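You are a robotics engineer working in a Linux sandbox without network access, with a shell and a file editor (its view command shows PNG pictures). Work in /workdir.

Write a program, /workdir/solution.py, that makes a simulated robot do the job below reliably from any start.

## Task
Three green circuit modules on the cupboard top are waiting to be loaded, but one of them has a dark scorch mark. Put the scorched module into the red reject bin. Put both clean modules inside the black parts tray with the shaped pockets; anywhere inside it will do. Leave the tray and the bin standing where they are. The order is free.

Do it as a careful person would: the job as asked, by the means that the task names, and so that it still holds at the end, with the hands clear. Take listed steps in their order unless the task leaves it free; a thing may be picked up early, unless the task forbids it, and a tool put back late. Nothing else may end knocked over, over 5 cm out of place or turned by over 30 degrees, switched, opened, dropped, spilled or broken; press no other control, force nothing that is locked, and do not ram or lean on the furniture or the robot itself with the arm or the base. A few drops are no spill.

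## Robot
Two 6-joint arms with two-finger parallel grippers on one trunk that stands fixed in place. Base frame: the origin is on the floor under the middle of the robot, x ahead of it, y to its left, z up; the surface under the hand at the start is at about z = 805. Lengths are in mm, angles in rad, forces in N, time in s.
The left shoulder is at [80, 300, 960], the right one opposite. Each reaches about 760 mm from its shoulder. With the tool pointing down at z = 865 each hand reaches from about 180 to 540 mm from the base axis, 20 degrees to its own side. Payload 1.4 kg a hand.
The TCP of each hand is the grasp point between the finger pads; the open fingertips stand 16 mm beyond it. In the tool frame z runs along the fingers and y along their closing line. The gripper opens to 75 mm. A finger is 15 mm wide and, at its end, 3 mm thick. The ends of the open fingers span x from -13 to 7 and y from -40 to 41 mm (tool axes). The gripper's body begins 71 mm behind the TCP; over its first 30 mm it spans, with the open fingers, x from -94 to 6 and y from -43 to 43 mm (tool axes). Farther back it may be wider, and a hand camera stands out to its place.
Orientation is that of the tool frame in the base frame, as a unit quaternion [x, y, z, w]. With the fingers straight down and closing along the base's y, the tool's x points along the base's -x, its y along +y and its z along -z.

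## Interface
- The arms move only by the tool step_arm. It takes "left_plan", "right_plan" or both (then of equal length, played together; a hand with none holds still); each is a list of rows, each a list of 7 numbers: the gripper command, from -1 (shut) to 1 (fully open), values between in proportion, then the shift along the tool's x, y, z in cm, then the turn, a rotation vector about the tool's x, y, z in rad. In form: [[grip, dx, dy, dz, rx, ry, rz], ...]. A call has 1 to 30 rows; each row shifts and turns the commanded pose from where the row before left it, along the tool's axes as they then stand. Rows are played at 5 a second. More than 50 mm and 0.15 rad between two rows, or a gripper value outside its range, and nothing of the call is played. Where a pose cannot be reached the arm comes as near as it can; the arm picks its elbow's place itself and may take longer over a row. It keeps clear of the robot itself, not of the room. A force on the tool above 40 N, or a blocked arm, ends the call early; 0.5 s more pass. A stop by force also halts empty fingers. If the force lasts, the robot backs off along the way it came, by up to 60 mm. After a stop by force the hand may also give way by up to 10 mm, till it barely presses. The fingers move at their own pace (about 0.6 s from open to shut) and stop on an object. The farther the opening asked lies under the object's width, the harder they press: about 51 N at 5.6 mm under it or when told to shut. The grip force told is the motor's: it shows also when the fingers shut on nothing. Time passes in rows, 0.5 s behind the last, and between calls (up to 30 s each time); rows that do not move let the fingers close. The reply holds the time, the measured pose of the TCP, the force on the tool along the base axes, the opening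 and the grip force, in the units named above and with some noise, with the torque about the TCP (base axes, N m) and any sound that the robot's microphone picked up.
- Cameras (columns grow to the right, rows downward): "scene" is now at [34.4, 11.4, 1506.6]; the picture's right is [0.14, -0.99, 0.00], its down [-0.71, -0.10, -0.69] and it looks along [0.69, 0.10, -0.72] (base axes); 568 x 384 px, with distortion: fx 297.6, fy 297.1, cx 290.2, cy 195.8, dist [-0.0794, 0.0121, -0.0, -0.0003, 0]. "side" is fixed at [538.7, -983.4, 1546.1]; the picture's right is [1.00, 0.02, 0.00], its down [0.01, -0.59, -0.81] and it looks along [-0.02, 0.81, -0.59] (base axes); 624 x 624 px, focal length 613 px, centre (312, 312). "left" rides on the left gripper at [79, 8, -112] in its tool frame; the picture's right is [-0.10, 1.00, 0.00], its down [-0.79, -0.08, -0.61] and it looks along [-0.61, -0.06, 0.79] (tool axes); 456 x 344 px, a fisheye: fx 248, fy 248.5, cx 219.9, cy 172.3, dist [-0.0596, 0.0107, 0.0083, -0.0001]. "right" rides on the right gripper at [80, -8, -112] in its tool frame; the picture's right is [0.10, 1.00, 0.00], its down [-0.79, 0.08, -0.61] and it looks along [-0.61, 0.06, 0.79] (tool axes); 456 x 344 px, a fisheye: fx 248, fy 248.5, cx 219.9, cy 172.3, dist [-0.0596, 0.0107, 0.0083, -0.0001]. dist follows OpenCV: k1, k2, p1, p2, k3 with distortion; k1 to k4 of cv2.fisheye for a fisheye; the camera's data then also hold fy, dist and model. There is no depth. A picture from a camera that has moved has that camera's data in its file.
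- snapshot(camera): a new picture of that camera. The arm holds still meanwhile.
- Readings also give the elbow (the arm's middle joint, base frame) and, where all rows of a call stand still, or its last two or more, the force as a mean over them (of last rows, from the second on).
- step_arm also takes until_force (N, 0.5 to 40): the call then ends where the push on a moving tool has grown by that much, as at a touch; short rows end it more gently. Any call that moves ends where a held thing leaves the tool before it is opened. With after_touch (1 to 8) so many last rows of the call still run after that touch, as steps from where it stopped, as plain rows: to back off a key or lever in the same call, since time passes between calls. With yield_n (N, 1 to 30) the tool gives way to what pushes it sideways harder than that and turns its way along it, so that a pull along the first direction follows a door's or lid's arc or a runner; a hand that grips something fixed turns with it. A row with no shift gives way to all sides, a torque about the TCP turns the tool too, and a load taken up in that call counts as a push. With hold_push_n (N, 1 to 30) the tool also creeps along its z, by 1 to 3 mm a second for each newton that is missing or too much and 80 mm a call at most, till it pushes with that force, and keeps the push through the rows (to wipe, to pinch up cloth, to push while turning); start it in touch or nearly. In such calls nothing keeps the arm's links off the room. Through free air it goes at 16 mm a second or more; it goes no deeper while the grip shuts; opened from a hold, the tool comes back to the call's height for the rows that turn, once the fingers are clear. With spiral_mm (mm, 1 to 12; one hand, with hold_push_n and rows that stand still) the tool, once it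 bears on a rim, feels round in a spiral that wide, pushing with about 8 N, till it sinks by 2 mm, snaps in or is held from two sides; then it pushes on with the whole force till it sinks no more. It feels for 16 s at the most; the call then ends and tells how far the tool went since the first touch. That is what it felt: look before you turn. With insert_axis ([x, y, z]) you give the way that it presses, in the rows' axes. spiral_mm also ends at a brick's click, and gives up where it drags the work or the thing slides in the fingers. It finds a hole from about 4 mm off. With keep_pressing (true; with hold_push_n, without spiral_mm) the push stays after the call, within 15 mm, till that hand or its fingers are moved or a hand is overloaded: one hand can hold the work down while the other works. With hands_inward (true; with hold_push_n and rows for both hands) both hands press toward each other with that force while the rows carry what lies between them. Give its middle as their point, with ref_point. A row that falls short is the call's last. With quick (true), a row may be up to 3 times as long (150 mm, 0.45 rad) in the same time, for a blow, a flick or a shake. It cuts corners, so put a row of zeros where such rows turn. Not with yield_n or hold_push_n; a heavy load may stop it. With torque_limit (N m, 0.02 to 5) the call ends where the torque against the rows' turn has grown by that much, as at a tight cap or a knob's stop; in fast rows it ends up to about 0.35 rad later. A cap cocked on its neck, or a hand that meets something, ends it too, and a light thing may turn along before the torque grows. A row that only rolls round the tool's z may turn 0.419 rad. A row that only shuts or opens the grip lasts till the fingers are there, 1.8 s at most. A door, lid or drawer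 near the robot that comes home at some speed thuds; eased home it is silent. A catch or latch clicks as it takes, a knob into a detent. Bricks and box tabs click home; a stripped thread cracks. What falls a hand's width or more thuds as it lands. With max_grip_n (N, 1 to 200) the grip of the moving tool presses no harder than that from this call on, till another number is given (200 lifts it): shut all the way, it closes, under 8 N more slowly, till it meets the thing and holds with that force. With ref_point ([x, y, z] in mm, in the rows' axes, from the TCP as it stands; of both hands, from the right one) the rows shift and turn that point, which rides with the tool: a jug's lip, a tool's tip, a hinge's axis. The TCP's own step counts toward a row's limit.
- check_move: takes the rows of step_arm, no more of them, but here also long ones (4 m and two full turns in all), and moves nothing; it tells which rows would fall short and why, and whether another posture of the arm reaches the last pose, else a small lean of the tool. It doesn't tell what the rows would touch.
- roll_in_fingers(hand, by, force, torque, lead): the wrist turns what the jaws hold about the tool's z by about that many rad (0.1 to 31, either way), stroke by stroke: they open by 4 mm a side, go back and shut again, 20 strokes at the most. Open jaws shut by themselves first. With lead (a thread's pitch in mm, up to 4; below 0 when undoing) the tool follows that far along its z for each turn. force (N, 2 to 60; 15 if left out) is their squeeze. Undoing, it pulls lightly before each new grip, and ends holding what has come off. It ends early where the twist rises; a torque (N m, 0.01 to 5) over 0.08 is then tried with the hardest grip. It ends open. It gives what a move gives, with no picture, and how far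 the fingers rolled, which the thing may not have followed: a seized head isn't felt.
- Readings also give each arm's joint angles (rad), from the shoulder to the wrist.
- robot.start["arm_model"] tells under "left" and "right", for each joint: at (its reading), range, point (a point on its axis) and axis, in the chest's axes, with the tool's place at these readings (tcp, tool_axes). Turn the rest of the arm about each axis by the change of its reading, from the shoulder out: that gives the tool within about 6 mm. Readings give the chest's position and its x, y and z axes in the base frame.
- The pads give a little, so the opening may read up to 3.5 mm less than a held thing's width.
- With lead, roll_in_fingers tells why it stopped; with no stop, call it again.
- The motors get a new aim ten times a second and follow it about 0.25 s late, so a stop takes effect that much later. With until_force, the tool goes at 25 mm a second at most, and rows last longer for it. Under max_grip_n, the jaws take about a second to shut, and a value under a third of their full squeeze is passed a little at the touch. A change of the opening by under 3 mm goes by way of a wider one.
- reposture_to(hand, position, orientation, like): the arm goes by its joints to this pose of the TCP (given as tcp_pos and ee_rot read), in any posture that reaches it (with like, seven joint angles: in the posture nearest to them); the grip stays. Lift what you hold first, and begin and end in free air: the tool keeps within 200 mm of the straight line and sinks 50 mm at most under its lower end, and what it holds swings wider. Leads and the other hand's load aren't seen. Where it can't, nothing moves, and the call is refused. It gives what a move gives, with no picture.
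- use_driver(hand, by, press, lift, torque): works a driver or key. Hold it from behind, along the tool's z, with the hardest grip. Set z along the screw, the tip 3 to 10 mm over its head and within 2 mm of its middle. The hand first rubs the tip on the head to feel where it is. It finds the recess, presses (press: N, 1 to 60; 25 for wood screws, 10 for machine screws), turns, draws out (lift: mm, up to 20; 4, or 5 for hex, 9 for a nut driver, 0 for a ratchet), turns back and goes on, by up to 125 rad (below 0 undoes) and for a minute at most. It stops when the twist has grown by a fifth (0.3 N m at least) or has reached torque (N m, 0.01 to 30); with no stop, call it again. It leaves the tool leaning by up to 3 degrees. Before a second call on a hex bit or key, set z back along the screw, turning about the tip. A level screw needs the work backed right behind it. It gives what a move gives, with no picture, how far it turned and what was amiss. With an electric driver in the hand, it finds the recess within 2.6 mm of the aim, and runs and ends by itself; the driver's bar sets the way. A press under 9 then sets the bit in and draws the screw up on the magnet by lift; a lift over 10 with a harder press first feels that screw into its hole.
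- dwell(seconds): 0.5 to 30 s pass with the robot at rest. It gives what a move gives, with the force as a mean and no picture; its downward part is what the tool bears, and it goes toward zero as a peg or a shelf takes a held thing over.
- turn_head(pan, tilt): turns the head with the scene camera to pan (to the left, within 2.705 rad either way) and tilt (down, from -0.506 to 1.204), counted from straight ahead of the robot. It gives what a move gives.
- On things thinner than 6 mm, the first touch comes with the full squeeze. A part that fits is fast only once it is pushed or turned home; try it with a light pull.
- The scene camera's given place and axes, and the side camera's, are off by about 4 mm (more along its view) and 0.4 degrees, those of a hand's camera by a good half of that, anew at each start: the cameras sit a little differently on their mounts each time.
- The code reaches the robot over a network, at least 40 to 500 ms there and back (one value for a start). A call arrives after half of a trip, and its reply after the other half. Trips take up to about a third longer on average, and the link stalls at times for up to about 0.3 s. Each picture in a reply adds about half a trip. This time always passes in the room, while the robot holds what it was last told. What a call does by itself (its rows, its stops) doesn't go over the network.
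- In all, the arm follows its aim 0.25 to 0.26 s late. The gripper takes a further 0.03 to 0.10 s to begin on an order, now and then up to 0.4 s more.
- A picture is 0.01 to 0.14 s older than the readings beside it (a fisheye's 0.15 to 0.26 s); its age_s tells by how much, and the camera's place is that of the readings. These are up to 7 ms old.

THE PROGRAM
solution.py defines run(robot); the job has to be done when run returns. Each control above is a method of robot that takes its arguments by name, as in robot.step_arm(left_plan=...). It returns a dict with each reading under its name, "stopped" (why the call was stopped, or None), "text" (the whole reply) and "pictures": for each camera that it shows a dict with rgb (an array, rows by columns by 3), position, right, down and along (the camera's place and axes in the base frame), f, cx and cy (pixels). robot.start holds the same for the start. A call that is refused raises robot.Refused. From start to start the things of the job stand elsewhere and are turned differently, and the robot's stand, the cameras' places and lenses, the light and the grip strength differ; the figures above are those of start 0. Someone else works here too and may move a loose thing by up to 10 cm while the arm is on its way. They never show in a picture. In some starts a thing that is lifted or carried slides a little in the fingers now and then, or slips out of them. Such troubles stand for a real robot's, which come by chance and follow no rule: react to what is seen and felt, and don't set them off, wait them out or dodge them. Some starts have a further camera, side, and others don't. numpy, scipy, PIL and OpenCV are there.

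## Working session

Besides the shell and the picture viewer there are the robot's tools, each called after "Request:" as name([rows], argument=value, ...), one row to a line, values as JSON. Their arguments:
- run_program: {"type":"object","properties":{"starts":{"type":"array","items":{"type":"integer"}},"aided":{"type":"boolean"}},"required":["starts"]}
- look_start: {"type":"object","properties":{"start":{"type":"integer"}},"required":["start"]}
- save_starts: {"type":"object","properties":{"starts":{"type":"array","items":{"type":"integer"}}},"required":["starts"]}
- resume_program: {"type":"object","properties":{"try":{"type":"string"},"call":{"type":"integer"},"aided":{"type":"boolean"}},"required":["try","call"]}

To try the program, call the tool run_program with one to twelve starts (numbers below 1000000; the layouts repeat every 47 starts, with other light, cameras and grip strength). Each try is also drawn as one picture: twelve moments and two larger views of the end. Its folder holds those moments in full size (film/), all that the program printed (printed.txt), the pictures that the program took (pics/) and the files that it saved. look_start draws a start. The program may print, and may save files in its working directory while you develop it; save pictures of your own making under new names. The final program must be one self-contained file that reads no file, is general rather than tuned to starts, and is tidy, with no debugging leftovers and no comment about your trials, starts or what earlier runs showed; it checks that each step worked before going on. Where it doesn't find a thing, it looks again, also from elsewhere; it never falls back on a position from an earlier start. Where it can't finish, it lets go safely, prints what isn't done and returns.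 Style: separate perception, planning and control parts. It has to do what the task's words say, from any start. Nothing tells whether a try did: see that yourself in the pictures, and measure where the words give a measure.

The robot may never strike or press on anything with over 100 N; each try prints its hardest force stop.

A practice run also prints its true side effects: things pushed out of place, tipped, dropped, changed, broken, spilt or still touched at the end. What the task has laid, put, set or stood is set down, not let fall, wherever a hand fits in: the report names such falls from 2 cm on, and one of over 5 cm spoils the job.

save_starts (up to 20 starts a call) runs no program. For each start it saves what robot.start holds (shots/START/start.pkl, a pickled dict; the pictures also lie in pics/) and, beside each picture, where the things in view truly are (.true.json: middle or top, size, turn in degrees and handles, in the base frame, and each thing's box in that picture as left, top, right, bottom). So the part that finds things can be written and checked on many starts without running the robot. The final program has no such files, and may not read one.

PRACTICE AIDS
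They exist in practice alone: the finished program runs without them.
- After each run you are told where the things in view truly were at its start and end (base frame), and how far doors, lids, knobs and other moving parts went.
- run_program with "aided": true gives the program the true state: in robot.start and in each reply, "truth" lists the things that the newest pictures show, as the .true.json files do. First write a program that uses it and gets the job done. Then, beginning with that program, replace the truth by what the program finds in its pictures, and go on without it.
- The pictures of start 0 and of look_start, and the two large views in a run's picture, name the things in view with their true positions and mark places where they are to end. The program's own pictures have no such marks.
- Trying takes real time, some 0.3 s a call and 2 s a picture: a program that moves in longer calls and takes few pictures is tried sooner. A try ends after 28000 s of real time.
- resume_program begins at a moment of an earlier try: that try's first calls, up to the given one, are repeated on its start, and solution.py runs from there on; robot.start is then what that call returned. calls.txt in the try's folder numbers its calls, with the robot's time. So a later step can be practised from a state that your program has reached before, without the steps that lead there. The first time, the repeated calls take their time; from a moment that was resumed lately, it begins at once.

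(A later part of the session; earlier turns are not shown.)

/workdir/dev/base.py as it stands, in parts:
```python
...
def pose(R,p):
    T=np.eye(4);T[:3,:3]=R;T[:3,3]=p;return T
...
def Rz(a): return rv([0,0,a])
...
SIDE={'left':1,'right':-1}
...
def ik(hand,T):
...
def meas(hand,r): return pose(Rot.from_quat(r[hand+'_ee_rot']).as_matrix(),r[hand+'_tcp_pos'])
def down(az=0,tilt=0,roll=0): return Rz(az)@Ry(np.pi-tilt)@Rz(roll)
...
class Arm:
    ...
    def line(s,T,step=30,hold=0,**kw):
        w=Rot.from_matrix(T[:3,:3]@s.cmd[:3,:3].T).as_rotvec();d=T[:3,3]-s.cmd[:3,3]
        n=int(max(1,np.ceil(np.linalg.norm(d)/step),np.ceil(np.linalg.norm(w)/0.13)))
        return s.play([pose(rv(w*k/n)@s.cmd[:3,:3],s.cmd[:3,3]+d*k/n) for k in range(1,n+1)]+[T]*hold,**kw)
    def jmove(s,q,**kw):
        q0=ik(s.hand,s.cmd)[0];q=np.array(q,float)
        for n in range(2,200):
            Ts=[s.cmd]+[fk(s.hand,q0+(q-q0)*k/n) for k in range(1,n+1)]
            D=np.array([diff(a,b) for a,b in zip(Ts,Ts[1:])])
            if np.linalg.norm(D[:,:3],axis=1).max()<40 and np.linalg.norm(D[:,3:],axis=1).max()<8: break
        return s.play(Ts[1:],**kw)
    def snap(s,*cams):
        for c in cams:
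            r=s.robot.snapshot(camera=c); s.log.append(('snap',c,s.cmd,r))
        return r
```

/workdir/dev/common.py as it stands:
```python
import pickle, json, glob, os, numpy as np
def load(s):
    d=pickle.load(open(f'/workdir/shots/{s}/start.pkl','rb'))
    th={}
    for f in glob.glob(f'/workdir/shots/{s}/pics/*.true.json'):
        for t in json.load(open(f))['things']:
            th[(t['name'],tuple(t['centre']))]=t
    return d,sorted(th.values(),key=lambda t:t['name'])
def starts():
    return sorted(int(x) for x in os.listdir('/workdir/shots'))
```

```bash
cd /workdir; ls runs/003_start2 runs/003_start2/pics | head -70; head -90 runs/003_start2/printed.txt | cut -c1-260; head -5 runs/003_start2/calls.txt | cut -c1-300
```

```text
runs/003_start2:
calls.txt
film
film.png
log.pkl
pics
printed.txt
solution.py

runs/003_start2/pics:
000_left.json
000_left.png
000_right.json
000_right.png
000_scene.json
000_scene.png
000_side.json
000_side.png
011_scene.json
011_scene.png
012_side.json
012_side.png
016_right.json
016_right.png
017_side.json
017_side.png
021_right.json
021_right.png
022_side.json
022_side.png
026_right.json
026_right.png
027_side.json
027_side.png
031_right.json
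031_right.png
032_side.json
032_side.png
036_right.json
036_right.png
037_side.json
037_side.png
041_right.json
041_right.png
042_side.json
042_side.png
046_right.json
046_right.png
047_side.json
047_side.png
051_right.json
051_right.png
052_side.json
052_side.png
056_right.json
056_right.png
057_side.json
057_side.png
060_right.json
060_right.png
061_side.json
061_side.png
065_right.json
065_right.png
066_side.json
066_side.png
083_left.json
083_left.png
084_side.json
084_side.png
[{'name': 'scorched control module', 'centre': [404.0, -129.0, 820.0], 'size': [86.0, 112.0, 30.0], 'yaw': -54.0, 'tilt': 0, 'foot_top_z': [805.0, 835.0]}, {'name': 'red reject bin', 'centre': [738.0, -220.0, 867.0], 'size': [150.0, 235.0, 125.0], 'yaw': 177.0
left t 1.8 cmd [ 306.2  300.3 1034.8] err [-0.7   0.8  -2.5  -0.   -0.11  0.11] F [-4.0, 0.1, -3.5] w 75.0 None []
right t 3.9 cmd [ 397.6 -300.4 1034.4] err [ -0.7   -1.2  -25.4    0.     0.    -0.11] F [-3.0, 0.1, -1.7] w 74.8 None []
time: 3.9
left_tcp_pos: [305.6, 300.8, 1033.1]
left_ee_rot: [-0.002, 1.0, -0.003, 0.003]
left_contact_force: [-3.1, 0.2, -2.1]
left_torque: [0.0, -0.02, 0.0]
left_width: 75.0
left_gripper_force: 0.1
left_joint angles: [-0.009, 0.08, 0.0, 1.529, 1.527, 1.564, -0.005]
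left_elbow: [99.0, 300.1, 1223.7]
right_tcp_pos: [396.9, -301.6, 1009.0]
right_ee_rot: [0.001, 1.0, 0.004, 0.001]
right_contact_force: [-3.0, 0.1, -1.7]
right_torque: [0.02, -0.03, -0.04]
right_width: 74.8
right_gripper_force: 0.0
right_joint angles: [-0.009, 0.443, 0.0, 1.164, 1.532, 1.562, -0.005]
right_elbow: [193.3, -300.5, 1197.7]
right hand out of reach, approached as far as the arm can: row 6 (row 6: joint 4 at its end (1 is at the shoulder); short by 24.0 mm and 0.0 rad)
right joints allow a turn about the tool's z of: [2.094, -2.094]
chest position: [-0.0, -0.1, 960.1]
chest axes: [[1.0, 0.0, 0.0], [0.0, 1.0, 0.0], [0.0, 0.0, 1.0]]
head pan, tilt: [0.367, 1.005]
dict_keys(['stopped', 'text', 'time', 'left_tcp_pos', 'left_ee_rot', 'left_contact_force', 'left_torque', 'left_width', 'left_gripper_force', 'left_joint angles', 'left_elbow', 'right_tcp_pos', 'right_ee_rot', 'right_contact_force', 'right_torque', 'right_widt
right t 5.1 cmd [ 397.6 -300.4 1034.4] err [ -0.7   -1.2  -25.4    0.    -0.11  -0.12] F [-4.2, -0.1, -1.9] w 74.8 None []
right t 6.2 cmd [ 397.6 -300.4 1034.4] err [ -0.7   -1.2  -25.3    0.    -0.11  -0.12] F [-2.9, -0.1, -1.5] w 74.8 None []
right t 7.3 cmd [ 397.6 -300.4 1034.4] err [ -0.6   -1.3  -25.3    0.    -0.11  -0.12] F [-3.6, 0.3, -1.5] w 74.8 None []
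left t 10.1 cmd [ 144.43  517.17 1002.82] err [-1.13  1.83 -1.32 -0.29  0.43 -0.06] F [2.0, 3.4, 1.8] w 75.0 None []
right t 12.9 cmd [ 185.9  -496.07 1002.82] err [  0.    -1.53 -23.32   0.1    0.06   0.24] F [4.4, -3.6, 2.8] w 74.8 None []
time: 14.6
left_tcp_pos: [143.0, 518.9, 1001.4]
left_ee_rot: [-0.56, 0.82, 0.068, 0.095]
left_contact_force: [1.6, 1.7, 1.5]
left_torque: [-0.01, 0.04, -0.01]
left_width: 75.0
left_gripper_force: 0.0
left_joint angles: [-1.204, -0.188, 0.0, 1.897, 1.201, 1.574, -0.007]
left_elbow: [50.2, 271.6, 1218.8]
right_tcp_pos: [185.4, -497.3, 979.2]
right_ee_rot: [0.474, 0.872, -0.057, 0.105]
right_contact_force: [2.2, -2.9, 1.6]
right_torque: [0.0, 0.03, -0.01]
right_width: 74.8
right_gripper_force: 0.1
right_joint angles: [-1.005, -0.201, 0.0, 1.993, 1.11, 1.569, -0.007]
right_elbow: [44.6, -272.2, 1218.0]
chest position: [-0.0, -0.1, 960.1]
chest axes: [[1.0, 0.0, 0.0], [0.0, 1.0, 0.0], [0.0, 0.0, 1.0]]
head pan, tilt: [0.049, 0.899] []
[ 0.42  0.68  1.22  1.23 -0.   -0.03] 455.1672172432161
right t 19.8 cmd [ 420. -140.  900.] err [  1.    -0.9  -23.     0.19  -0.31  -0.49] F [-8.2, -3.2, -1.1] w 74.8 None []
right t 21.0 cmd [ 420. -140.  900.] err [  0.9   -0.1  -22.9    0.19  -0.31  -0.38] F [-5.1, -1.5, -1.0] w 74.8 None []
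[ 0.31  0.53  1.47  1.14 -0.    1.36] 421.3781815066594
right t 25.4 cmd [ 420. -140.  900.] err [  0.3    1.1  -26.9    0.07   0.35   0.57] F [9.1, 1.5, 0.7] w 74.8 None []
right t 26.5 cmd [ 420. -140.  900.] err [  0.4    0.4  -27.1    0.07   0.35   0.32] F [4.9, 1.5, 0.0] w 74.8 None []
[ 0.53  0.52  1.49  1.13  0.   -1.42] 418.8941061898417
right t 33.2 cmd [ 420. -140.  900.] err [  0.2    0.2  -28.1   -0.22   0.29  -0.38] F [4.1, 1.6, -0.6] w 74.8 None []
right t 34.4 cmd [ 420. -140.  900.] err [  0.1    0.1  -28.    -0.22   0.29  -0.54] F [3.1, 2.7, -0.3] w 74.8 None []
[0.54 1.04 0.24 1.86 0.   0.04] 516.276518482267
right t 38.8 cmd [419.97 -80.02 979.98] err [  1.93  -8.48 -27.98   0.28  -0.64   7.57] F [-4.1, -3.8, -2.5] w 74.8 None []
right t 40.0 cmd [420. -80. 980.] err [  1.9   -8.4  -28.     0.28  -0.64   7.57] F [-4.2, -3.1, -2.3] w 74.8 None []
[0.82 0.92 0.84 1.37 0.   0.02] 492.9774577906193
right t 43.0 cmd [360.  20. 890.] err [-11.2  -17.1  -32.2    0.04  -0.11   7.4 ] F [7.3, 8.7, -0.5] w 74.8 None []
right t 44.1 cmd [360.  20. 890.] err [-11.7  -16.9  -32.5   -0.06  -0.15   7.4 ] F [4.3, 5.0, 1.1] w 74.8 None []
[ 0.72  0.71  1.22  1.21 -0.    1.42] 456.1387285651782
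right t 48.4 cmd [360.  20. 890.] err [ -9.5  -14.5  -33.7   -0.11   0.04   8.2 ] F [0.8, 1.3, -0.3] w 74.8 None []
right t 49.5 cmd [360.  20. 890.] err [ -9.4  -14.7  -33.6   -0.11   0.04   8.2 ] F [3.1, 3.3, 0.0] w 74.8 None []
[ 0.92  0.72  1.2   1.22  0.   -1.38] 457.5587763466262
right t 56.2 cmd [360.  20. 890.] err [ -8.1  -18.   -34.3   -0.3   -0.12   7.  ] F [2.5, 4.1, -2.0] w 74.8 None []
right t 57.3 cmd [360.  20. 890.] err [ -8.1  -17.8  -34.3   -0.3   -0.12   7.  ] F [1.5, 1.3, -1.5] w 74.8 None []
[ 0.6   0.9   0.89  0.95 -0.   -0.  ] 489.39983114372524
right t 62.1 cmd [500.  -0. 890.] err [ -8.3    3.6  -24.1   -0.07  -0.98   8.13] F [-2.3, -1.9, 0.4] w 74.8 None []
right t 63.2 cmd [500.   0. 890.] err [ -8.2    3.4  -24.1   -0.07  -0.98   8.13] F [-4.0, -2.0, 0.5] w 74.8 None []
[0.6  0.79 0.82 1.33 0.   0.  ] 494.783216467459
right t 66.1 cmd [440. -40. 950.] err [ -1.7   -3.   -32.7    0.12   0.06   7.68] F [-7.1, -3.8, -2.7] w 74.8 None []
right t 67.2 cmd [440. -40. 950.] err [ -1.8   -3.1  -32.4    0.12   0.06   7.68] F [-1.8, 0.3, -1.8] w 74.8 None []
[0.61 0.4  1.83 0.22 0.   0.01] 362.2422464525071
right t 70.3 cmd [450. -30. 890.] err [ -1.7   -2.3  -31.9   -0.24  -0.44   7.65] F [5.6, 3.8, -0.8] w 74.8 None []
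right t 71.5 cmd [450. -30. 890.] err [ -1.8   -2.5  -32.2   -0.31  -0.35   7.77] F [4.1, 3.2, -1.7] w 74.8 None []
[0.14 0.88 0.24 1.67 0.01 0.04] 564.3607726642219
right t 75.3 cmd [ 513.38 -235.28 1049.23] err [ 21.02   7.58 -22.43   0.31  -1.41   8.08] F [-5.1, 0.0, -2.5] w 74.8 None []
right t 76.5 cmd [ 550. -230. 1080.] err [ -6.8    3.   -53.7    0.53  -2.8    7.88] F [-4.7, -0.7, -2.9] w 74.8 None []
right t 86.4 cmd [ 497.27 -313.3  1061.56] err [ -2.67  -2.9  -65.96   0.07   0.11   7.73] F [-0.8, 0.7, -1.6] w 74.8 None []
right t 93.3 cmd [ 462.42 -382.66 1067.59] err [  8.58  -6.84 -64.99   0.07  -0.38   7.83] F [6.9, -1.1, 2.6] w 74.8 None []
right t 100.3 cmd [ 412.52 -438.67 1066.81] err [ 16.08 -13.73 -65.81   0.33  -0.24   7.71] F [8.3, -2.4, 3.1] w 74.8 None []
right t 107.3 cmd [ 352.45 -478.07 1058.86] err [ 20.25 -20.03 -65.56   0.37  -0.16   7.95] F [5.3, -1.3, 1.3] w 74.8 None []
right t 114.2 cmd [ 287.67 -499.3  1043.56] err [ 25.53 -30.2  -65.86   0.55  -0.6    7.97] F [-0.3, -0.8, -0.5] w 74.8 None []
right t 121.1 cmd [ 223.69 -502.55 1020.9 ] err [ 26.71 -38.45 -66.9    0.36  -0.74   7.92] F [5.3, -5.7, 2.5] w 74.8 None []
1 1.8 s step_arm
2 3.9 s step_arm
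3 5.1 s step_arm
4 6.2 s step_arm
5 7.3 s step_arm
```

```bash
cd /workdir/dev; cat > mont.py <<'E'
import sys,cv2,numpy as np,os
def montage(ims,out,cols=3,w=600,labels=None):
    h=max(int(i.shape[0]*w/i.shape[1]) for i in ims); o=[]
    for k,i in enumerate(ims):
        i=cv2.resize(i,(w,int(i.shape[0]*w/i.shape[1])),interpolation=cv2.INTER_CUBIC if w>i.shape[1] else cv2.INTER_AREA)
        c=np.zeros((h,w,3),np.uint8);c[:i.shape[0]]=i
        if labels: cv2.putText(c,str(labels[k]),(3,14),0,0.45,(0,255,255),1)
        o.append(c)
    while len(o)%cols:o.append(np.zeros_like(o[0]))
    cv2.imwrite(out,np.vstack([np.hstack(o[i:i+cols]) for i in range(0,len(o),cols)]))
if __name__=='__main__':
    fs=sys.argv[4:];montage([cv2.imread(f) for f in fs],sys.argv[1],int(sys.argv[2]),int(sys.argv[3]),[os.path.basename(f) for f in fs])
E
python3 mont.py ../view/m.png 4 456 ../runs/003_start2/pics/011_scene.png ../runs/003_start2/pics/0[1-9]*_right.png
cat > e2.py <<'E'
def ok(h,T):
    q,D=ik(h,T); return D<514 and abs(q[3])<1.52 and abs(q[5])<2.03
def run(robot):
    log=[]
    L=Arm(robot,'left',log);R=Arm(robot,'right',log)
    def sh(A,d,**kw):
        T=A.cmd.copy();T[:3,3]+=d;return A.line(T,**kw)
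    try:
        for A in (L,R): sh(A,[0,0,100])
        for i in range(6): sh(R,[0,0.7,0])
        for i in range(6): sh(R,[0,0,-1])
        for i in range(4): sh(R,[0,0,-30]);sh(R,[0,0,30])
        print(robot.check_move(right_plan=[[1,-40,0,0,0,0,0]]))
        print(robot.check_move(right_plan=[[1,0,0,0,0,0,0]]))
        R.grip=-1
        R.line(pose(down(),[400,-330,860]));R.snap('right')
        r=sh(R,[0,0,-60],step=5,until_force=10);print(r['text'][-900:]);R.snap('right','side')
        R.cmd=meas('right',r);sh(R,[0,0,0]);sh(R,[0,0,40]);sh(R,[0,0,-10])
        for i in range(14): sh(R,[0,0,-3])
        R.snap('right')
        R.grip=1
        sh(R,[0,0,140])
        L.jmove([1.2,-0.2,1.9,1.2,0,0]);R.jmove([-1.0,-0.2,1.9,1.2,0,0])
        for A,ps in ((R,[((500,-240,1050),0.1,0.35,0),((600,-220,1050),0.1,0.6,0),((600,-220,1050),0.1,0.6,1.9)]),(L,[((430,330,1050),0.1,0.3,0),((480,330,950),0.1,0.15,0),((360,40,950),-0.7,0.1,0),((360,20,890),-0.8,0,0),((360,20,890),-0.8,0,1.5),((360,20,890),-0.8,0,-1.5),((500,20,890),-0.6,0.4,0)])):
          for p,az,t,roll in ps:
            T=pose(down(az,t,roll),p);q,D=ik(A.hand,T);print(q,D)
            if not ok(A.hand,T): print('skip');continue
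            A.jmove(q);A.line(T);A.snap(A.hand,'side')
          A.jmove([1.1*SIDE[A.hand],-0.2,1.9,1.2,0,0]) if A is R else None
    finally:
        pickle.dump(log,open('log.pkl','wb'))
E
cat base.py e2.py > ../solution.py
```

```text
(no output)
```

View /workdir/view/m.png

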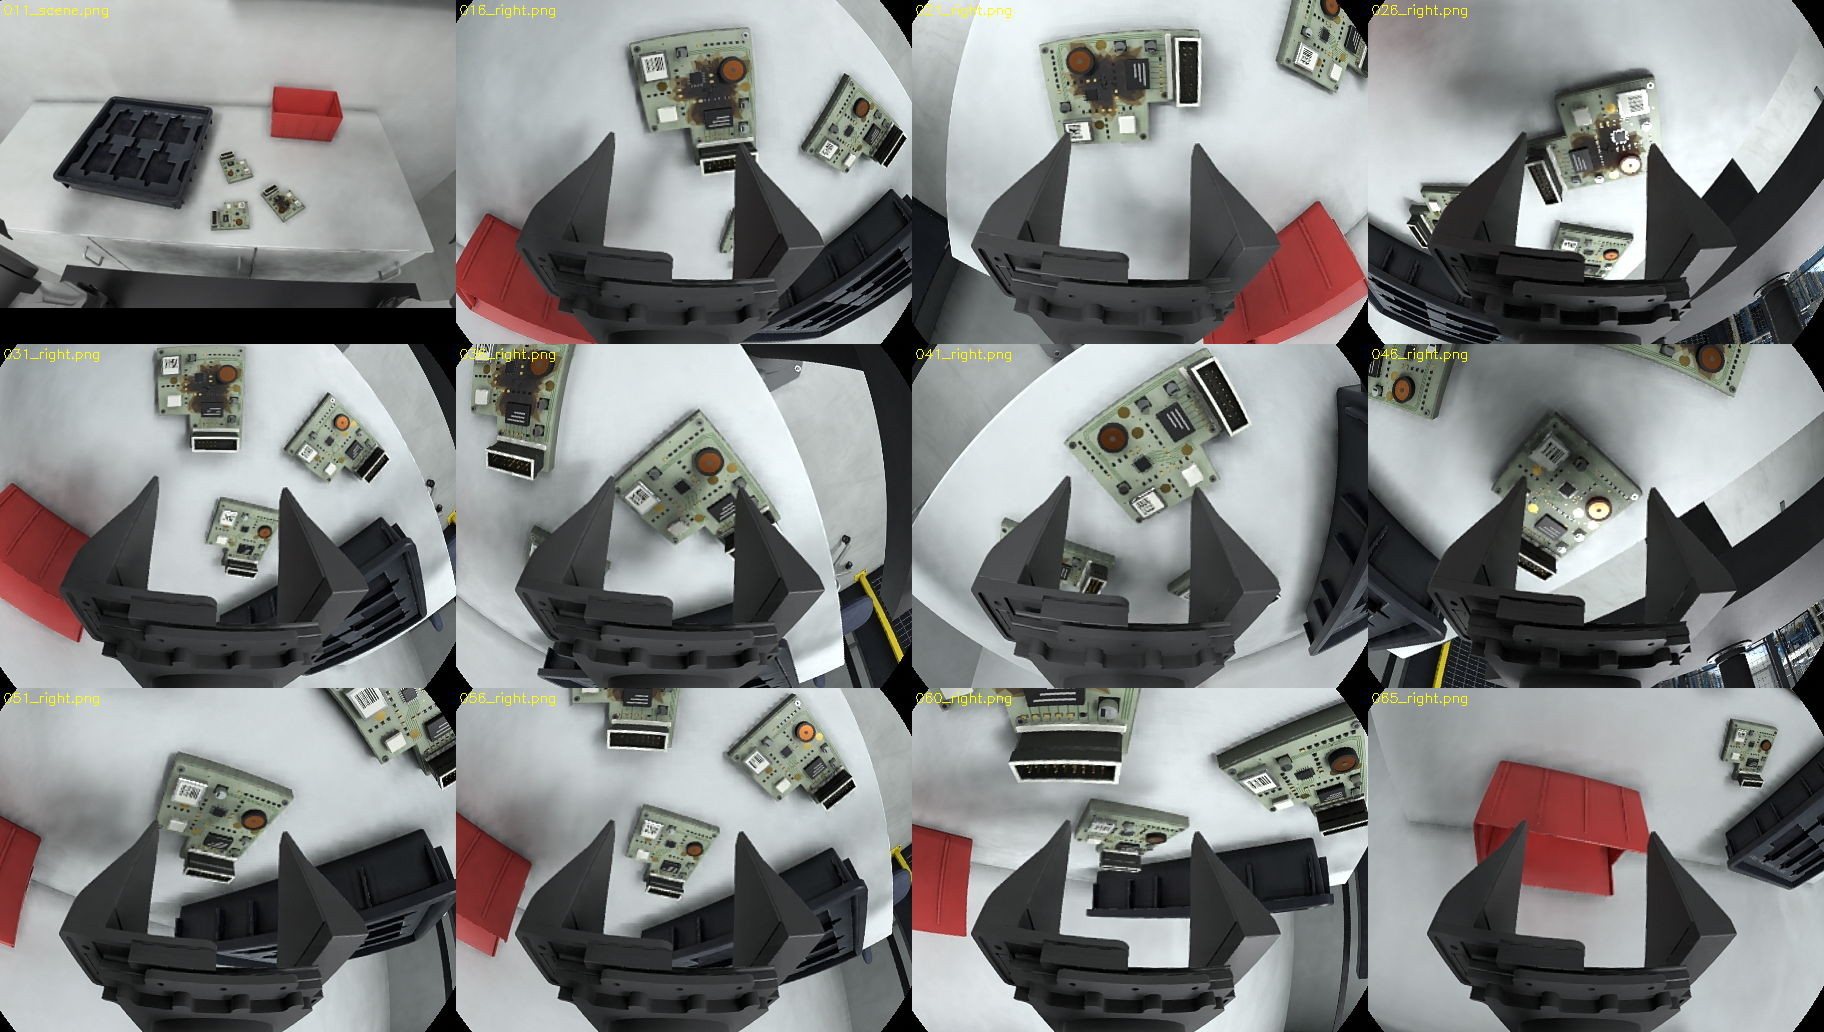

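Request:
run_program(starts=[2], aided=true)

```text
start 2: the program ran to its end; ended at 116 s after 87 calls; force stops 0; side effects: none; picture: runs/004_start2/film.png
truly, at the start (base frame, mm): scorched control module middle [404.0, -129.0, 820.0], turned -54.0 degrees; red reject bin middle [738.0, -220.0, 867.0], turned 177.0 degrees; control module middle [347.0, 31.0, 820.0], turned 6.0 degrees; high parts tray middle [566.0, 347.0, 847.0], turned -98.0 degrees; control module middle [526.0, 23.0, 820.0], turned -68.0 degrees
truly, at the end (base frame, mm): scorched control module middle [404.0, -129.0, 820.0], turned -54.0 degrees; red reject bin middle [738.0, -220.0, 867.0], turned 177.0 degrees; control module middle [347.0, 31.0, 820.0], turned 6.0 degrees; high parts tray middle [566.0, 347.0, 847.0], turned -98.0 degrees; control module middle [526.0, 23.0, 820.0], turned -68.0 degrees
truly, parts that move: right stock cupboard door turns from 0 (shut) to 88 (open) degrees: 0 at the start, 0 to 0 on the way, 0 at the end
1050.] err [-0.6   1.7   5.    0.15 -0.83  0.23] F [-1.1, -0.5, -1.3] w 74.6 None []
[0.15 0.94 0.24 1.36 0.03 0.04] 529.2559560590822
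skip
[ 0.06  0.52  1.09  0.94 -0.02  1.87] 470.73131053759744
right t 72.0 cmd [ 600. -220. 1050.] err [-0.2   3.1  -7.7  -0.59  0.65  0.5 ] F [-1.6, -0.3, -0.9] w 74.6 None []
right t 73.2 cmd [ 600. -220. 1050.] err [-0.2   2.9  -7.2  -0.56  0.5   0.33] F [6.4, 1.1, 2.9] w 74.6 None []
right t 78.8 cmd [ 165.69 -507.66 1002.82] err [ 3.01 -3.64 -4.32 -0.12 -0.25 -0.27] F [3.9, -3.4, 3.1] w 74.6 None []
[ 0.08  0.32  1.16  1.36 -0.01 -0.02] 463.0796582624353
left t 81.9 cmd [ 430.  330. 1050.] err [-1.4  -1.1  -2.5  -0.04 -0.1  -0.05] F [-6.9, 0.1, -5.6] w 75.0 None []
left t 83.1 cmd [ 430.  330. 1050.] err [-1.3  -1.5  -2.4  -0.15 -0.1  -0.07] F [-5.3, -0.1, -2.7] w 75.0 None []
[ 0.07  0.64  1.08  1.27 -0.   -0.03] 471.0035819892319
left t 85.8 cmd [480. 330. 950.] err [-3.5  -0.3  -1.6  -0.11  0.43  0.01] F [-9.1, -0.2, -2.3] w 75.0 None []
left t 87.0 cmd [480. 330. 950.] err [-3.5  -0.4  -1.6   0.01  0.44  0.02] F [-6.2, -0.5, -2.2] w 75.0 None []
[-0.71  0.58  1.18  1.28 -0.   -0.01] 460.3809322683403
left t 91.0 cmd [360.  40. 950.] err [  2.7   -2.   -10.1    0.28   0.75   0.28] F [8.0, -5.9, 2.9] w 75.0 None []
left t 92.1 cmd [360.  40. 950.] err [  2.1   -2.4  -10.3    0.21   0.9    0.17] F [5.2, -3.8, 0.9] w 75.0 None []
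[-0.76  0.77  1.13  1.25  0.    0.04] 466.51268696772763
left t 94.9 cmd [360.  20. 890.] err [ 1.8   2.6  -2.2  -0.23  0.35  0.66] F [-7.7, 7.5, -1.0] w 75.0 None []
left t 96.1 cmd [360.  20. 890.] err [ 2.2   2.3  -2.   -0.27  0.24  0.66] F [-4.0, 4.6, 0.6] w 75.0 None []
[-0.86  0.59  1.42  1.13 -0.    1.44] 428.92411275986353
left t 100.5 cmd [360.  20. 890.] err [ 0.6   1.6  -7.5   0.51  1.11  0.35] F [2.3, -1.8, 0.8] w 75.0 None []
left t 101.6 cmd [360.  20. 890.] err [ 0.7   1.8  -7.4   0.66  1.05  0.35] F [2.2, -3.6, -0.2] w 75.0 None []
[-0.65  0.6   1.39  1.14  0.   -1.35] 432.8276039214764
left t 108.3 cmd [360.  20. 890.] err [-1.3   0.1  -1.8  -0.16  0.43 -0.38] F [2.1, -1.5, 0.8] w 75.0 None []
left t 109.5 cmd [360.  20. 890.] err [-1.2   0.3  -1.9  -0.16  0.43 -0.38] F [-1.7, 0.4, 0.0] w 75.0 None []
[-0.57  0.84  1.    0.9   0.01  0.03] 479.11171989264716
left t 113.8 cmd [500.  20. 890.] err [-4.9   0.6   0.9   0.19  0.4   0.08] F [-11.3, 6.0, -2.6] w 75.0 None []
left t 115.0 cmd [500.  20. 890.] err [-4.7   0.8   1.    0.19  0.4   0.08] F [-6.1, 3.7, -1.6] w 75.0 None []
```

```bash
cd /workdir; head -75 runs/004_start2/printed.txt | cut -c1-420 | sed 's/None \[\]//'; cd dev; python3 mont.py ../view/m.png 4 456 ../runs/004_start2/pics/0[1-9]*_right.png ../runs/004_start2/pics/0[1-9]*_left.png
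```

```text
left t 1.6 cmd [306.2 300.3 984.8] err [-0.9 -0.1 -4.1 -0.   0.8 -0. ] F [-2.4, 0.0, -3.5] w 75.0 
right t 3.4 cmd [ 397.6 -300.4  984.4] err [ 0.6  -1.1  -5.8   0.    0.57 -0.11] F [-6.8, 0.4, -3.7] w 74.8 
right t 4.5 cmd [ 397.6 -299.7  984.4] err [ 0.6  -1.1  -5.3   0.    0.57 -0.11] F [-1.7, -0.1, -2.2] w 74.8 
right t 5.7 cmd [ 397.6 -299.   984.4] err [ 0.8  -1.   -5.3   0.    0.57  0.  ] F [-0.3, 0.1, -1.5] w 74.8 
right t 6.8 cmd [ 397.6 -298.3  984.4] err [ 0.2  -1.6  -4.4   0.    0.57  0.  ] F [-1.9, 0.5, -1.8] w 74.8 
right t 8.0 cmd [ 397.6 -297.6  984.4] err [ 0.6  -1.5  -4.4   0.    0.57  0.  ] F [1.6, -0.6, -1.3] w 74.8 
right t 9.2 cmd [ 397.6 -296.9  984.4] err [ 0.6  -1.6  -4.4   0.    0.57  0.  ] F [0.7, -0.4, -0.5] w 74.8 
right t 10.4 cmd [ 397.6 -296.2  984.4] err [ 0.4  -1.7  -4.2   0.    0.57  0.  ] F [0.9, -1.6, -1.4] w 74.8 
right t 11.5 cmd [ 397.6 -296.2  983.4] err [ 0.7  -1.4  -3.2   0.    0.46  0.  ] F [0.6, -0.7, -0.9] w 74.8 
right t 12.7 cmd [ 397.6 -296.2  982.4] err [ 0.9  -1.4  -2.5   0.    0.46  0.  ] F [4.6, -0.3, 0.6] w 74.8 
right t 13.8 cmd [ 397.6 -296.2  981.4] err [ 0.9  -1.6  -1.6   0.    0.46  0.  ] F [2.8, -0.6, 1.4] w 74.8 
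right t 14.9 cmd [ 397.6 -296.2  980.4] err [ 0.9  -1.2  -0.5   0.    0.46  0.  ] F [4.9, -1.2, 0.8] w 74.8 
right t 16.0 cmd [ 397.6 -296.2  979.4] err [ 0.8  -0.7  -0.6   0.    0.57  0.  ] F [4.0, -0.6, 0.7] w 74.8 
right t 17.2 cmd [ 397.6 -296.2  978.4] err [ 0.9  -1.   -1.7   0.    0.57  0.  ] F [4.1, -0.5, 2.4] w 74.8 
right t 18.4 cmd [ 397.6 -296.2  948.4] err [ 0.1  -1.3  -2.3   0.    0.57  0.  ] F [5.4, 0.3, 2.1] w 74.8 
right t 19.6 cmd [ 397.6 -296.2  978.4] err [-2.   -1.3  -5.5   0.    0.8  -0.11] F [-0.1, -0.1, -2.6] w 74.8 
right t 20.7 cmd [ 397.6 -296.2  948.4] err [ 0.8  -0.7  -0.2   0.    0.11  0.  ] F [5.2, 0.4, 2.2] w 74.8 
right t 21.8 cmd [ 397.6 -296.2  978.4] err [-0.7  -1.5  -3.    0.    0.46 -0.11] F [1.6, -0.5, -0.8] w 74.8 
right t 22.9 cmd [ 397.6 -296.2  948.4] err [ 0.5  -0.5  -1.7   0.    0.23 -0.11] F [0.8, 0.0, 0.5] w 74.8 
right t 24.1 cmd [ 397.6 -296.2  978.4] err [-1.9  -0.4  -8.    0.    0.8  -0.11] F [-4.1, -0.5, -4.3] w 74.8 
right t 25.2 cmd [ 397.6 -296.2  948.4] err [ 0.1  -0.7  -1.9   0.11  0.23 -0.11] F [3.2, -1.1, 1.8] w 74.8 
right t 26.4 cmd [ 397.6 -296.2  978.4] err [-2.7 -0.3 -6.5  0.   0.8  0. ] F [0.9, -0.4, -1.8] w 74.8 
{'stopped': None, 'text': 'right hand would fall short: row 1 (row 1: joint 4 at its end (1 is at the shoulder); short by 347.0 mm and 0.0 rad; no clear posture reaches the last pose from here)', 'right hand would fall short': 'row 1 (row 1: joint 4 at its end (1 is at the shoulder); short by 347.0 mm and 0.0 rad; no clear posture reaches the last pose from here)', 'truth': [{'name': 'scorched control module', 'centr
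{'stopped': None, 'text': 'every row is in reach', 'every row is in reach': '', 'truth': [{'name': 'scorched control module', 'centre': [404.0, -129.0, 820.0], 'size': [86.0, 112.0, 30.0], 'yaw': -54.0, 'tilt': 0, 'foot_top_z': [805.0, 835.0]}, {'name': 'red reject bin', 'centre': [738.0, -220.0, 867.0], 'size': [150.0, 235.0, 125.0], 'yaw': 177.0, 'tilt': 0, 'foot_top_z': [805.0, 930.0], 'handles': [[745.0, -106.0, 
right t 29.2 cmd [ 400. -330.  860.] err [ 2.3   2.2   3.3   0.46 -0.8   0.  ] F [-0.7, -0.1, 1.1] w 0.2 
right t 33.5 cmd [ 400. -330.  800.] err [ 2.1   1.9  20.9   0.46 -0.69  0.11] F [1.3, -0.9, 1.1] w 0.2 stopped in row 12 (right hand): the force on the tool changed by as much as was asked; the commanded pose now lies on the row's line, as far along as the tool got []
-0.002, 1.0, -0.004, -0.001]
left_contact_force: [1.1, -0.9, -0.7]
left_torque: [0.02, 0.0, 0.0]
left_width: 75.0
left_gripper_force: 0.1
left_joint angles: [-0.007, 0.073, 0.0, 1.742, 1.33, 1.564, -0.003]
left_elbow: [97.4, 296.9, 1222.8]
right_tcp_pos: [402.1, -328.1, 820.9]
right_ee_rot: [-0.001, 1.0, 0.004, 0.006]
right_contact_force: [1.3, -0.9, 1.1]
right_torque: [-0.01, 0.07, -0.01]
right_width: 0.2
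right_gripper_force: 44.0
right_joint angles: [-0.077, 0.572, 0.0, 1.737, 0.822, 1.562, -0.079]
right_elbow: [218.7, -314.1, 1182.2]
right joints allow a turn about the tool's z of: [2.094, -1.92]
chest position: [-0.0, -0.1, 960.1]
chest axes: [[1.0, 0.0, 0.0], [0.0, 1.0, 0.0], [0.0, 0.0, 1.0]]
head pan, tilt: [0.367, 1.005]
stopped in row 12 (right hand): the force on the tool changed by as much as was asked; the commanded pose now lies on the row's line, as far along as the tool got
right t 35.9 cmd [ 402.1 -328.1  820.9] err [ 0.5   0.   -0.2   0.   -0.11 -0.  ] F [0.4, -0.1, -0.2] w 0.2 
right t 37.2 cmd [ 402.1 -328.1  860.9] err [-2.4  -0.6  -6.1  -0.    0.57  0.  ] F [1.0, -0.2, -2.7] w 0.2 
right t 38.3 cmd [ 402.1 -328.1  850.9] err [ 2.   -0.9   0.8   0.   -0.57 -0.  ] F [3.0, 0.6, 1.1] w 0.2 
right t 39.4 cmd [ 402.1 -328.1  847.9] err [ 1.4  -0.5   1.9  -0.   -0.57  0.11] F [0.3, -0.1, 1.9] w 0.2 
right t 40.5 cmd [ 402.1 -328.1  844.9] err [ 2.8  -0.5   4.2  -0.11 -0.8   0.11] F [-0.5, 0.2, 1.2] w 0.2 
right t 41.7 cmd [ 402.1 -328.1  841.9] err [ 3.1  -0.4   3.6  -0.11 -0.92  0.11] F [-0.2, -0.2, 1.0] w 0.2 
right t 42.8 cmd [ 402.1 -328.1  838.9] err [ 3.8  -0.6   3.9  -0.11 -1.03  0.11] F [1.0, -0.9, 0.7] w 0.2 
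right t 44.0 cmd [ 402.1 -328.1  835.9] err [ 2.9  -0.8   3.2  -0.11 -0.8  -0.  ] F [-1.8, 0.9, 1.7] w 0.2 
right t 45.1 cmd [ 402.1 -328.1  832.9] err [ 3.7  -1.    4.2  -0.11 -1.03 -0.  ] F [0.1, 0.6, 2.2] w 0.2 
right t 46.2 cmd [ 402.1 -328.1  829.9] err [ 4.   -0.6   3.5  -0.11 -0.92  0.11] F [-0.4, 0.6, 2.2] w 0.2 
right t 47.3 cmd [ 402.1 -328.1  826.9] err [ 3.9  -0.9   2.8  -0.11 -0.92  0.11] F [0.6, 0.4, 0.9] w 0.2 
right t 48.5 cmd [ 402.1 -328.1  823.9] err [ 3.7  -1.3   3.   -0.11 -1.03 -0.  ] F [-0.9, -0.3, 2.3] w 0.2 
right t 49.6 cmd [ 402.1 -328.1  820.9] err [ 3.8  -0.3   3.6  -0.11 -1.03  0.11] F [0.1, -0.5, 1.8] w 0.2 
right t 50.7 cmd [ 402.1 -328.1  817.9] err [ 4.   -0.3   2.9  -0.11 -0.92  0.11] F [0.1, 0.1, 1.5] w 0.2 
right t 51.8 cmd [ 402.1 -328.1  814.9] err [ 4.2  -0.7   5.4  -0.11 -0.92  0.11] F [-2.4, -0.2, 2.9] w 0.2 
right t 53.0 cmd [ 402.1 -328.1  811.9] err [ 4.2  -0.9   8.2  -0.11 -0.92 -0.  ] F [1.2, 0.5, 5.4] w 0.2 
right t 54.1 cmd [ 402.1 -328.1  808.9] err [ 4.3  -0.6  11.   -0.11 -0.92  0.11] F [-0.8, -0.3, 6.6] w 0.2 
right t 56.6 cmd [ 402.1 -328.1  948.9] err [-0.3   0.7  -6.1   0.11  0.69  0.23] F [-0.6, 1.4, -2.4] w 74.6 
left t 59.4 cmd [ 144.43  517.17 1002.82] err [ 4.67 -2.07 -0.02 -0.19  0.51 -0.21] F [1.4, -0.3, -0.9] w 75.0 
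right t 62.1 cmd [ 185.9  -496.07 1002.82] err [ 0.   -0.53 -3.82 -0.02  0.15  0.64] F [2.5, -3.1, 2.4] w 74.6 
[0.14 0.66 0.64 1.49 0.01 0.03] 506.12044792395193
right t 65.9 cmd [ 500. -240. 1050.] err [-0.7   1.2   5.3   0.17 -0.82  0.12] F [0.8, 0.0, 0.8] w 74.6 
right t 67.0 cmd [ 500. -240. 1050.] err [-0.6   1.7   5.    0.15 -0.83  0.23] F [-1.1, -0.5, -1.3] w 74.6 
[0.15 0.94 0.24 1.36 0.03 0.04] 529.2559560590822
skip
[ 0.06  0.52  1.09  0.94 -0.02  1.87] 470.73131053759744
right t 72.0 cmd [ 600. -220. 1050.] err [-0.2   3.1  -7.7  -0.59  0.65  0.5 ] F [-1.6, -0.3, -0.9] w 74.6 
right t 73.2 cmd [ 600. -220. 1050.] err [-0.2   2.9  -7.2  -0.56  0.5   0.33] F [6.4, 1.1, 2.9] w 74.6 
right t 78.8 cmd [ 165.69 -507.66 1002.82] err [ 3.01 -3.64 -4.32 -0.12 -0.25 -0.27] F [3.9, -3.4, 3.1] w 74.6 
```

View /workdir/view/m.png

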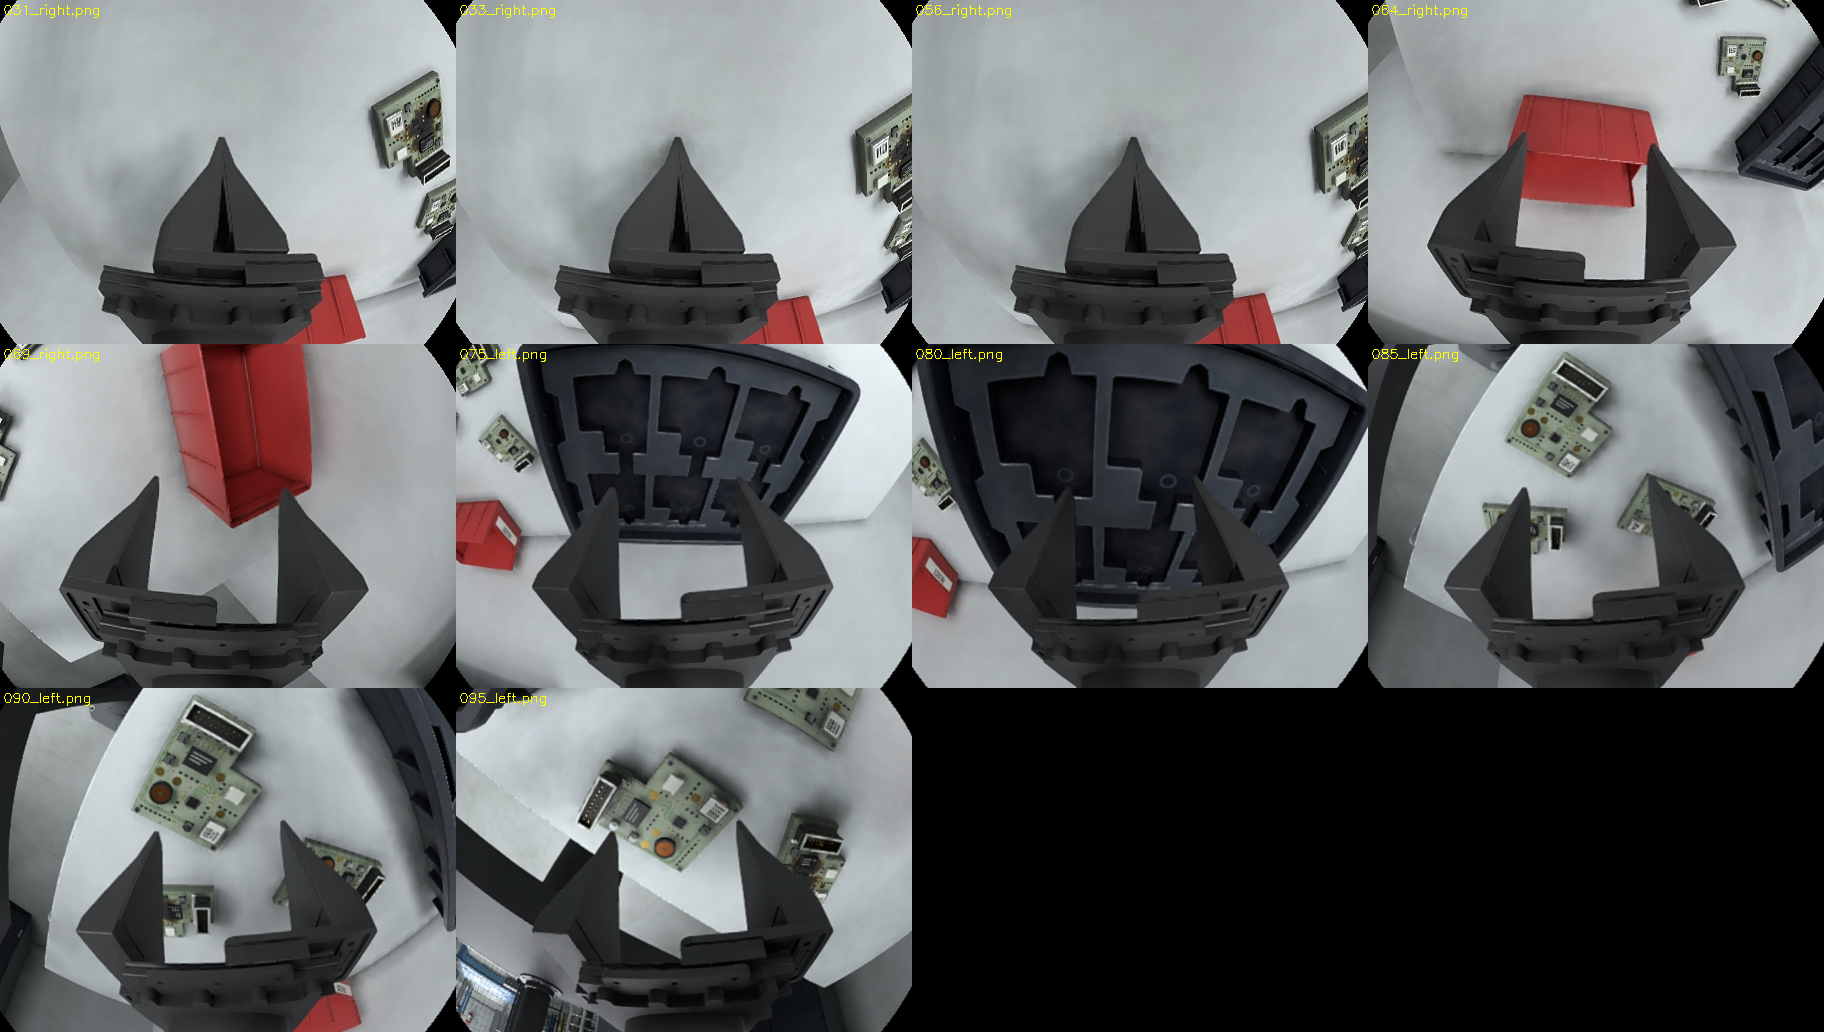

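```bash
cd /workdir/dev; cat > cam.py <<'E'
from base import *
def campose(p): return pose(np.array([p['right'],p['down'],p['along']]).T,p['position'])
def project(p,X,T=None):
    T=campose(p) if T is None else T
    c=(X-T[:3,3])@T[:3,:3]; k=p.get('dist',np.zeros(5))
    if p.get('model')=='fisheye':
        r=np.hypot(c[...,0],c[...,1])+1e-9;th=np.arctan2(r,c[...,2]);t2=th*th
        s=th*(1+t2*(k[0]+t2*(k[1]+t2*(k[2]+t2*k[3]))))/r
    else:
        r2=(c[...,0]**2+c[...,1]**2)/c[...,2]**2; s=(1+k[0]*r2+k[1]*r2*r2)/c[...,2]
    return np.stack([p['cx']+p['f']*s*c[...,0],p['cy']+p.get('fy',p['f'])*s*c[...,1]],-1)
def sample(p,X,T=None,off=0.5):
    uv=(project(p,X,T)-off).astype(np.float32)
    return cv2.remap(p['rgb'],uv[...,0],uv[...,1],cv2.INTER_CUBIC)
def thing_pose(t): return pose(Rz(np.radians(t['yaw'])),[t['centre'][0],t['centre'][1],805])
def tf(T,X): return X@T[:3,:3].T+T[:3,3]
def snaps(run,cams):
    return [(e[1],e[3]) for e in pickle.load(open(f'/workdir/runs/{run}/log.pkl','rb')) if e[0]=='snap' and e[1] in cams]
E
python3 -c "
from cam import *
from common import *
from mont import montage
d,th=load(2)
A=snaps('003_start2',['right']);B=snaps('004_start2',['left'])
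x,y=np.meshgrid(np.arange(-75,75,.25),-np.arange(-75,75,.25));G=np.stack([x,y,0*x+10],-1)
ims=[]
for (c,r),t in [(A[0],th[4]),(A[1],th[4]),(A[5],th[0]),(B[3],th[0]),(B[2],th[0]),(('side',d),th[0])]:
    im=sample(r['pictures'][c],tf(thing_pose(t),G))[:,:,::-1].copy()
    cv2.rectangle(im,(300-172,300-224),(300+172,300+224),(255,0,255),1);ims.append(im)
montage(ims,'../view/m.png',3,600)
"
```

```text
(no output)
```

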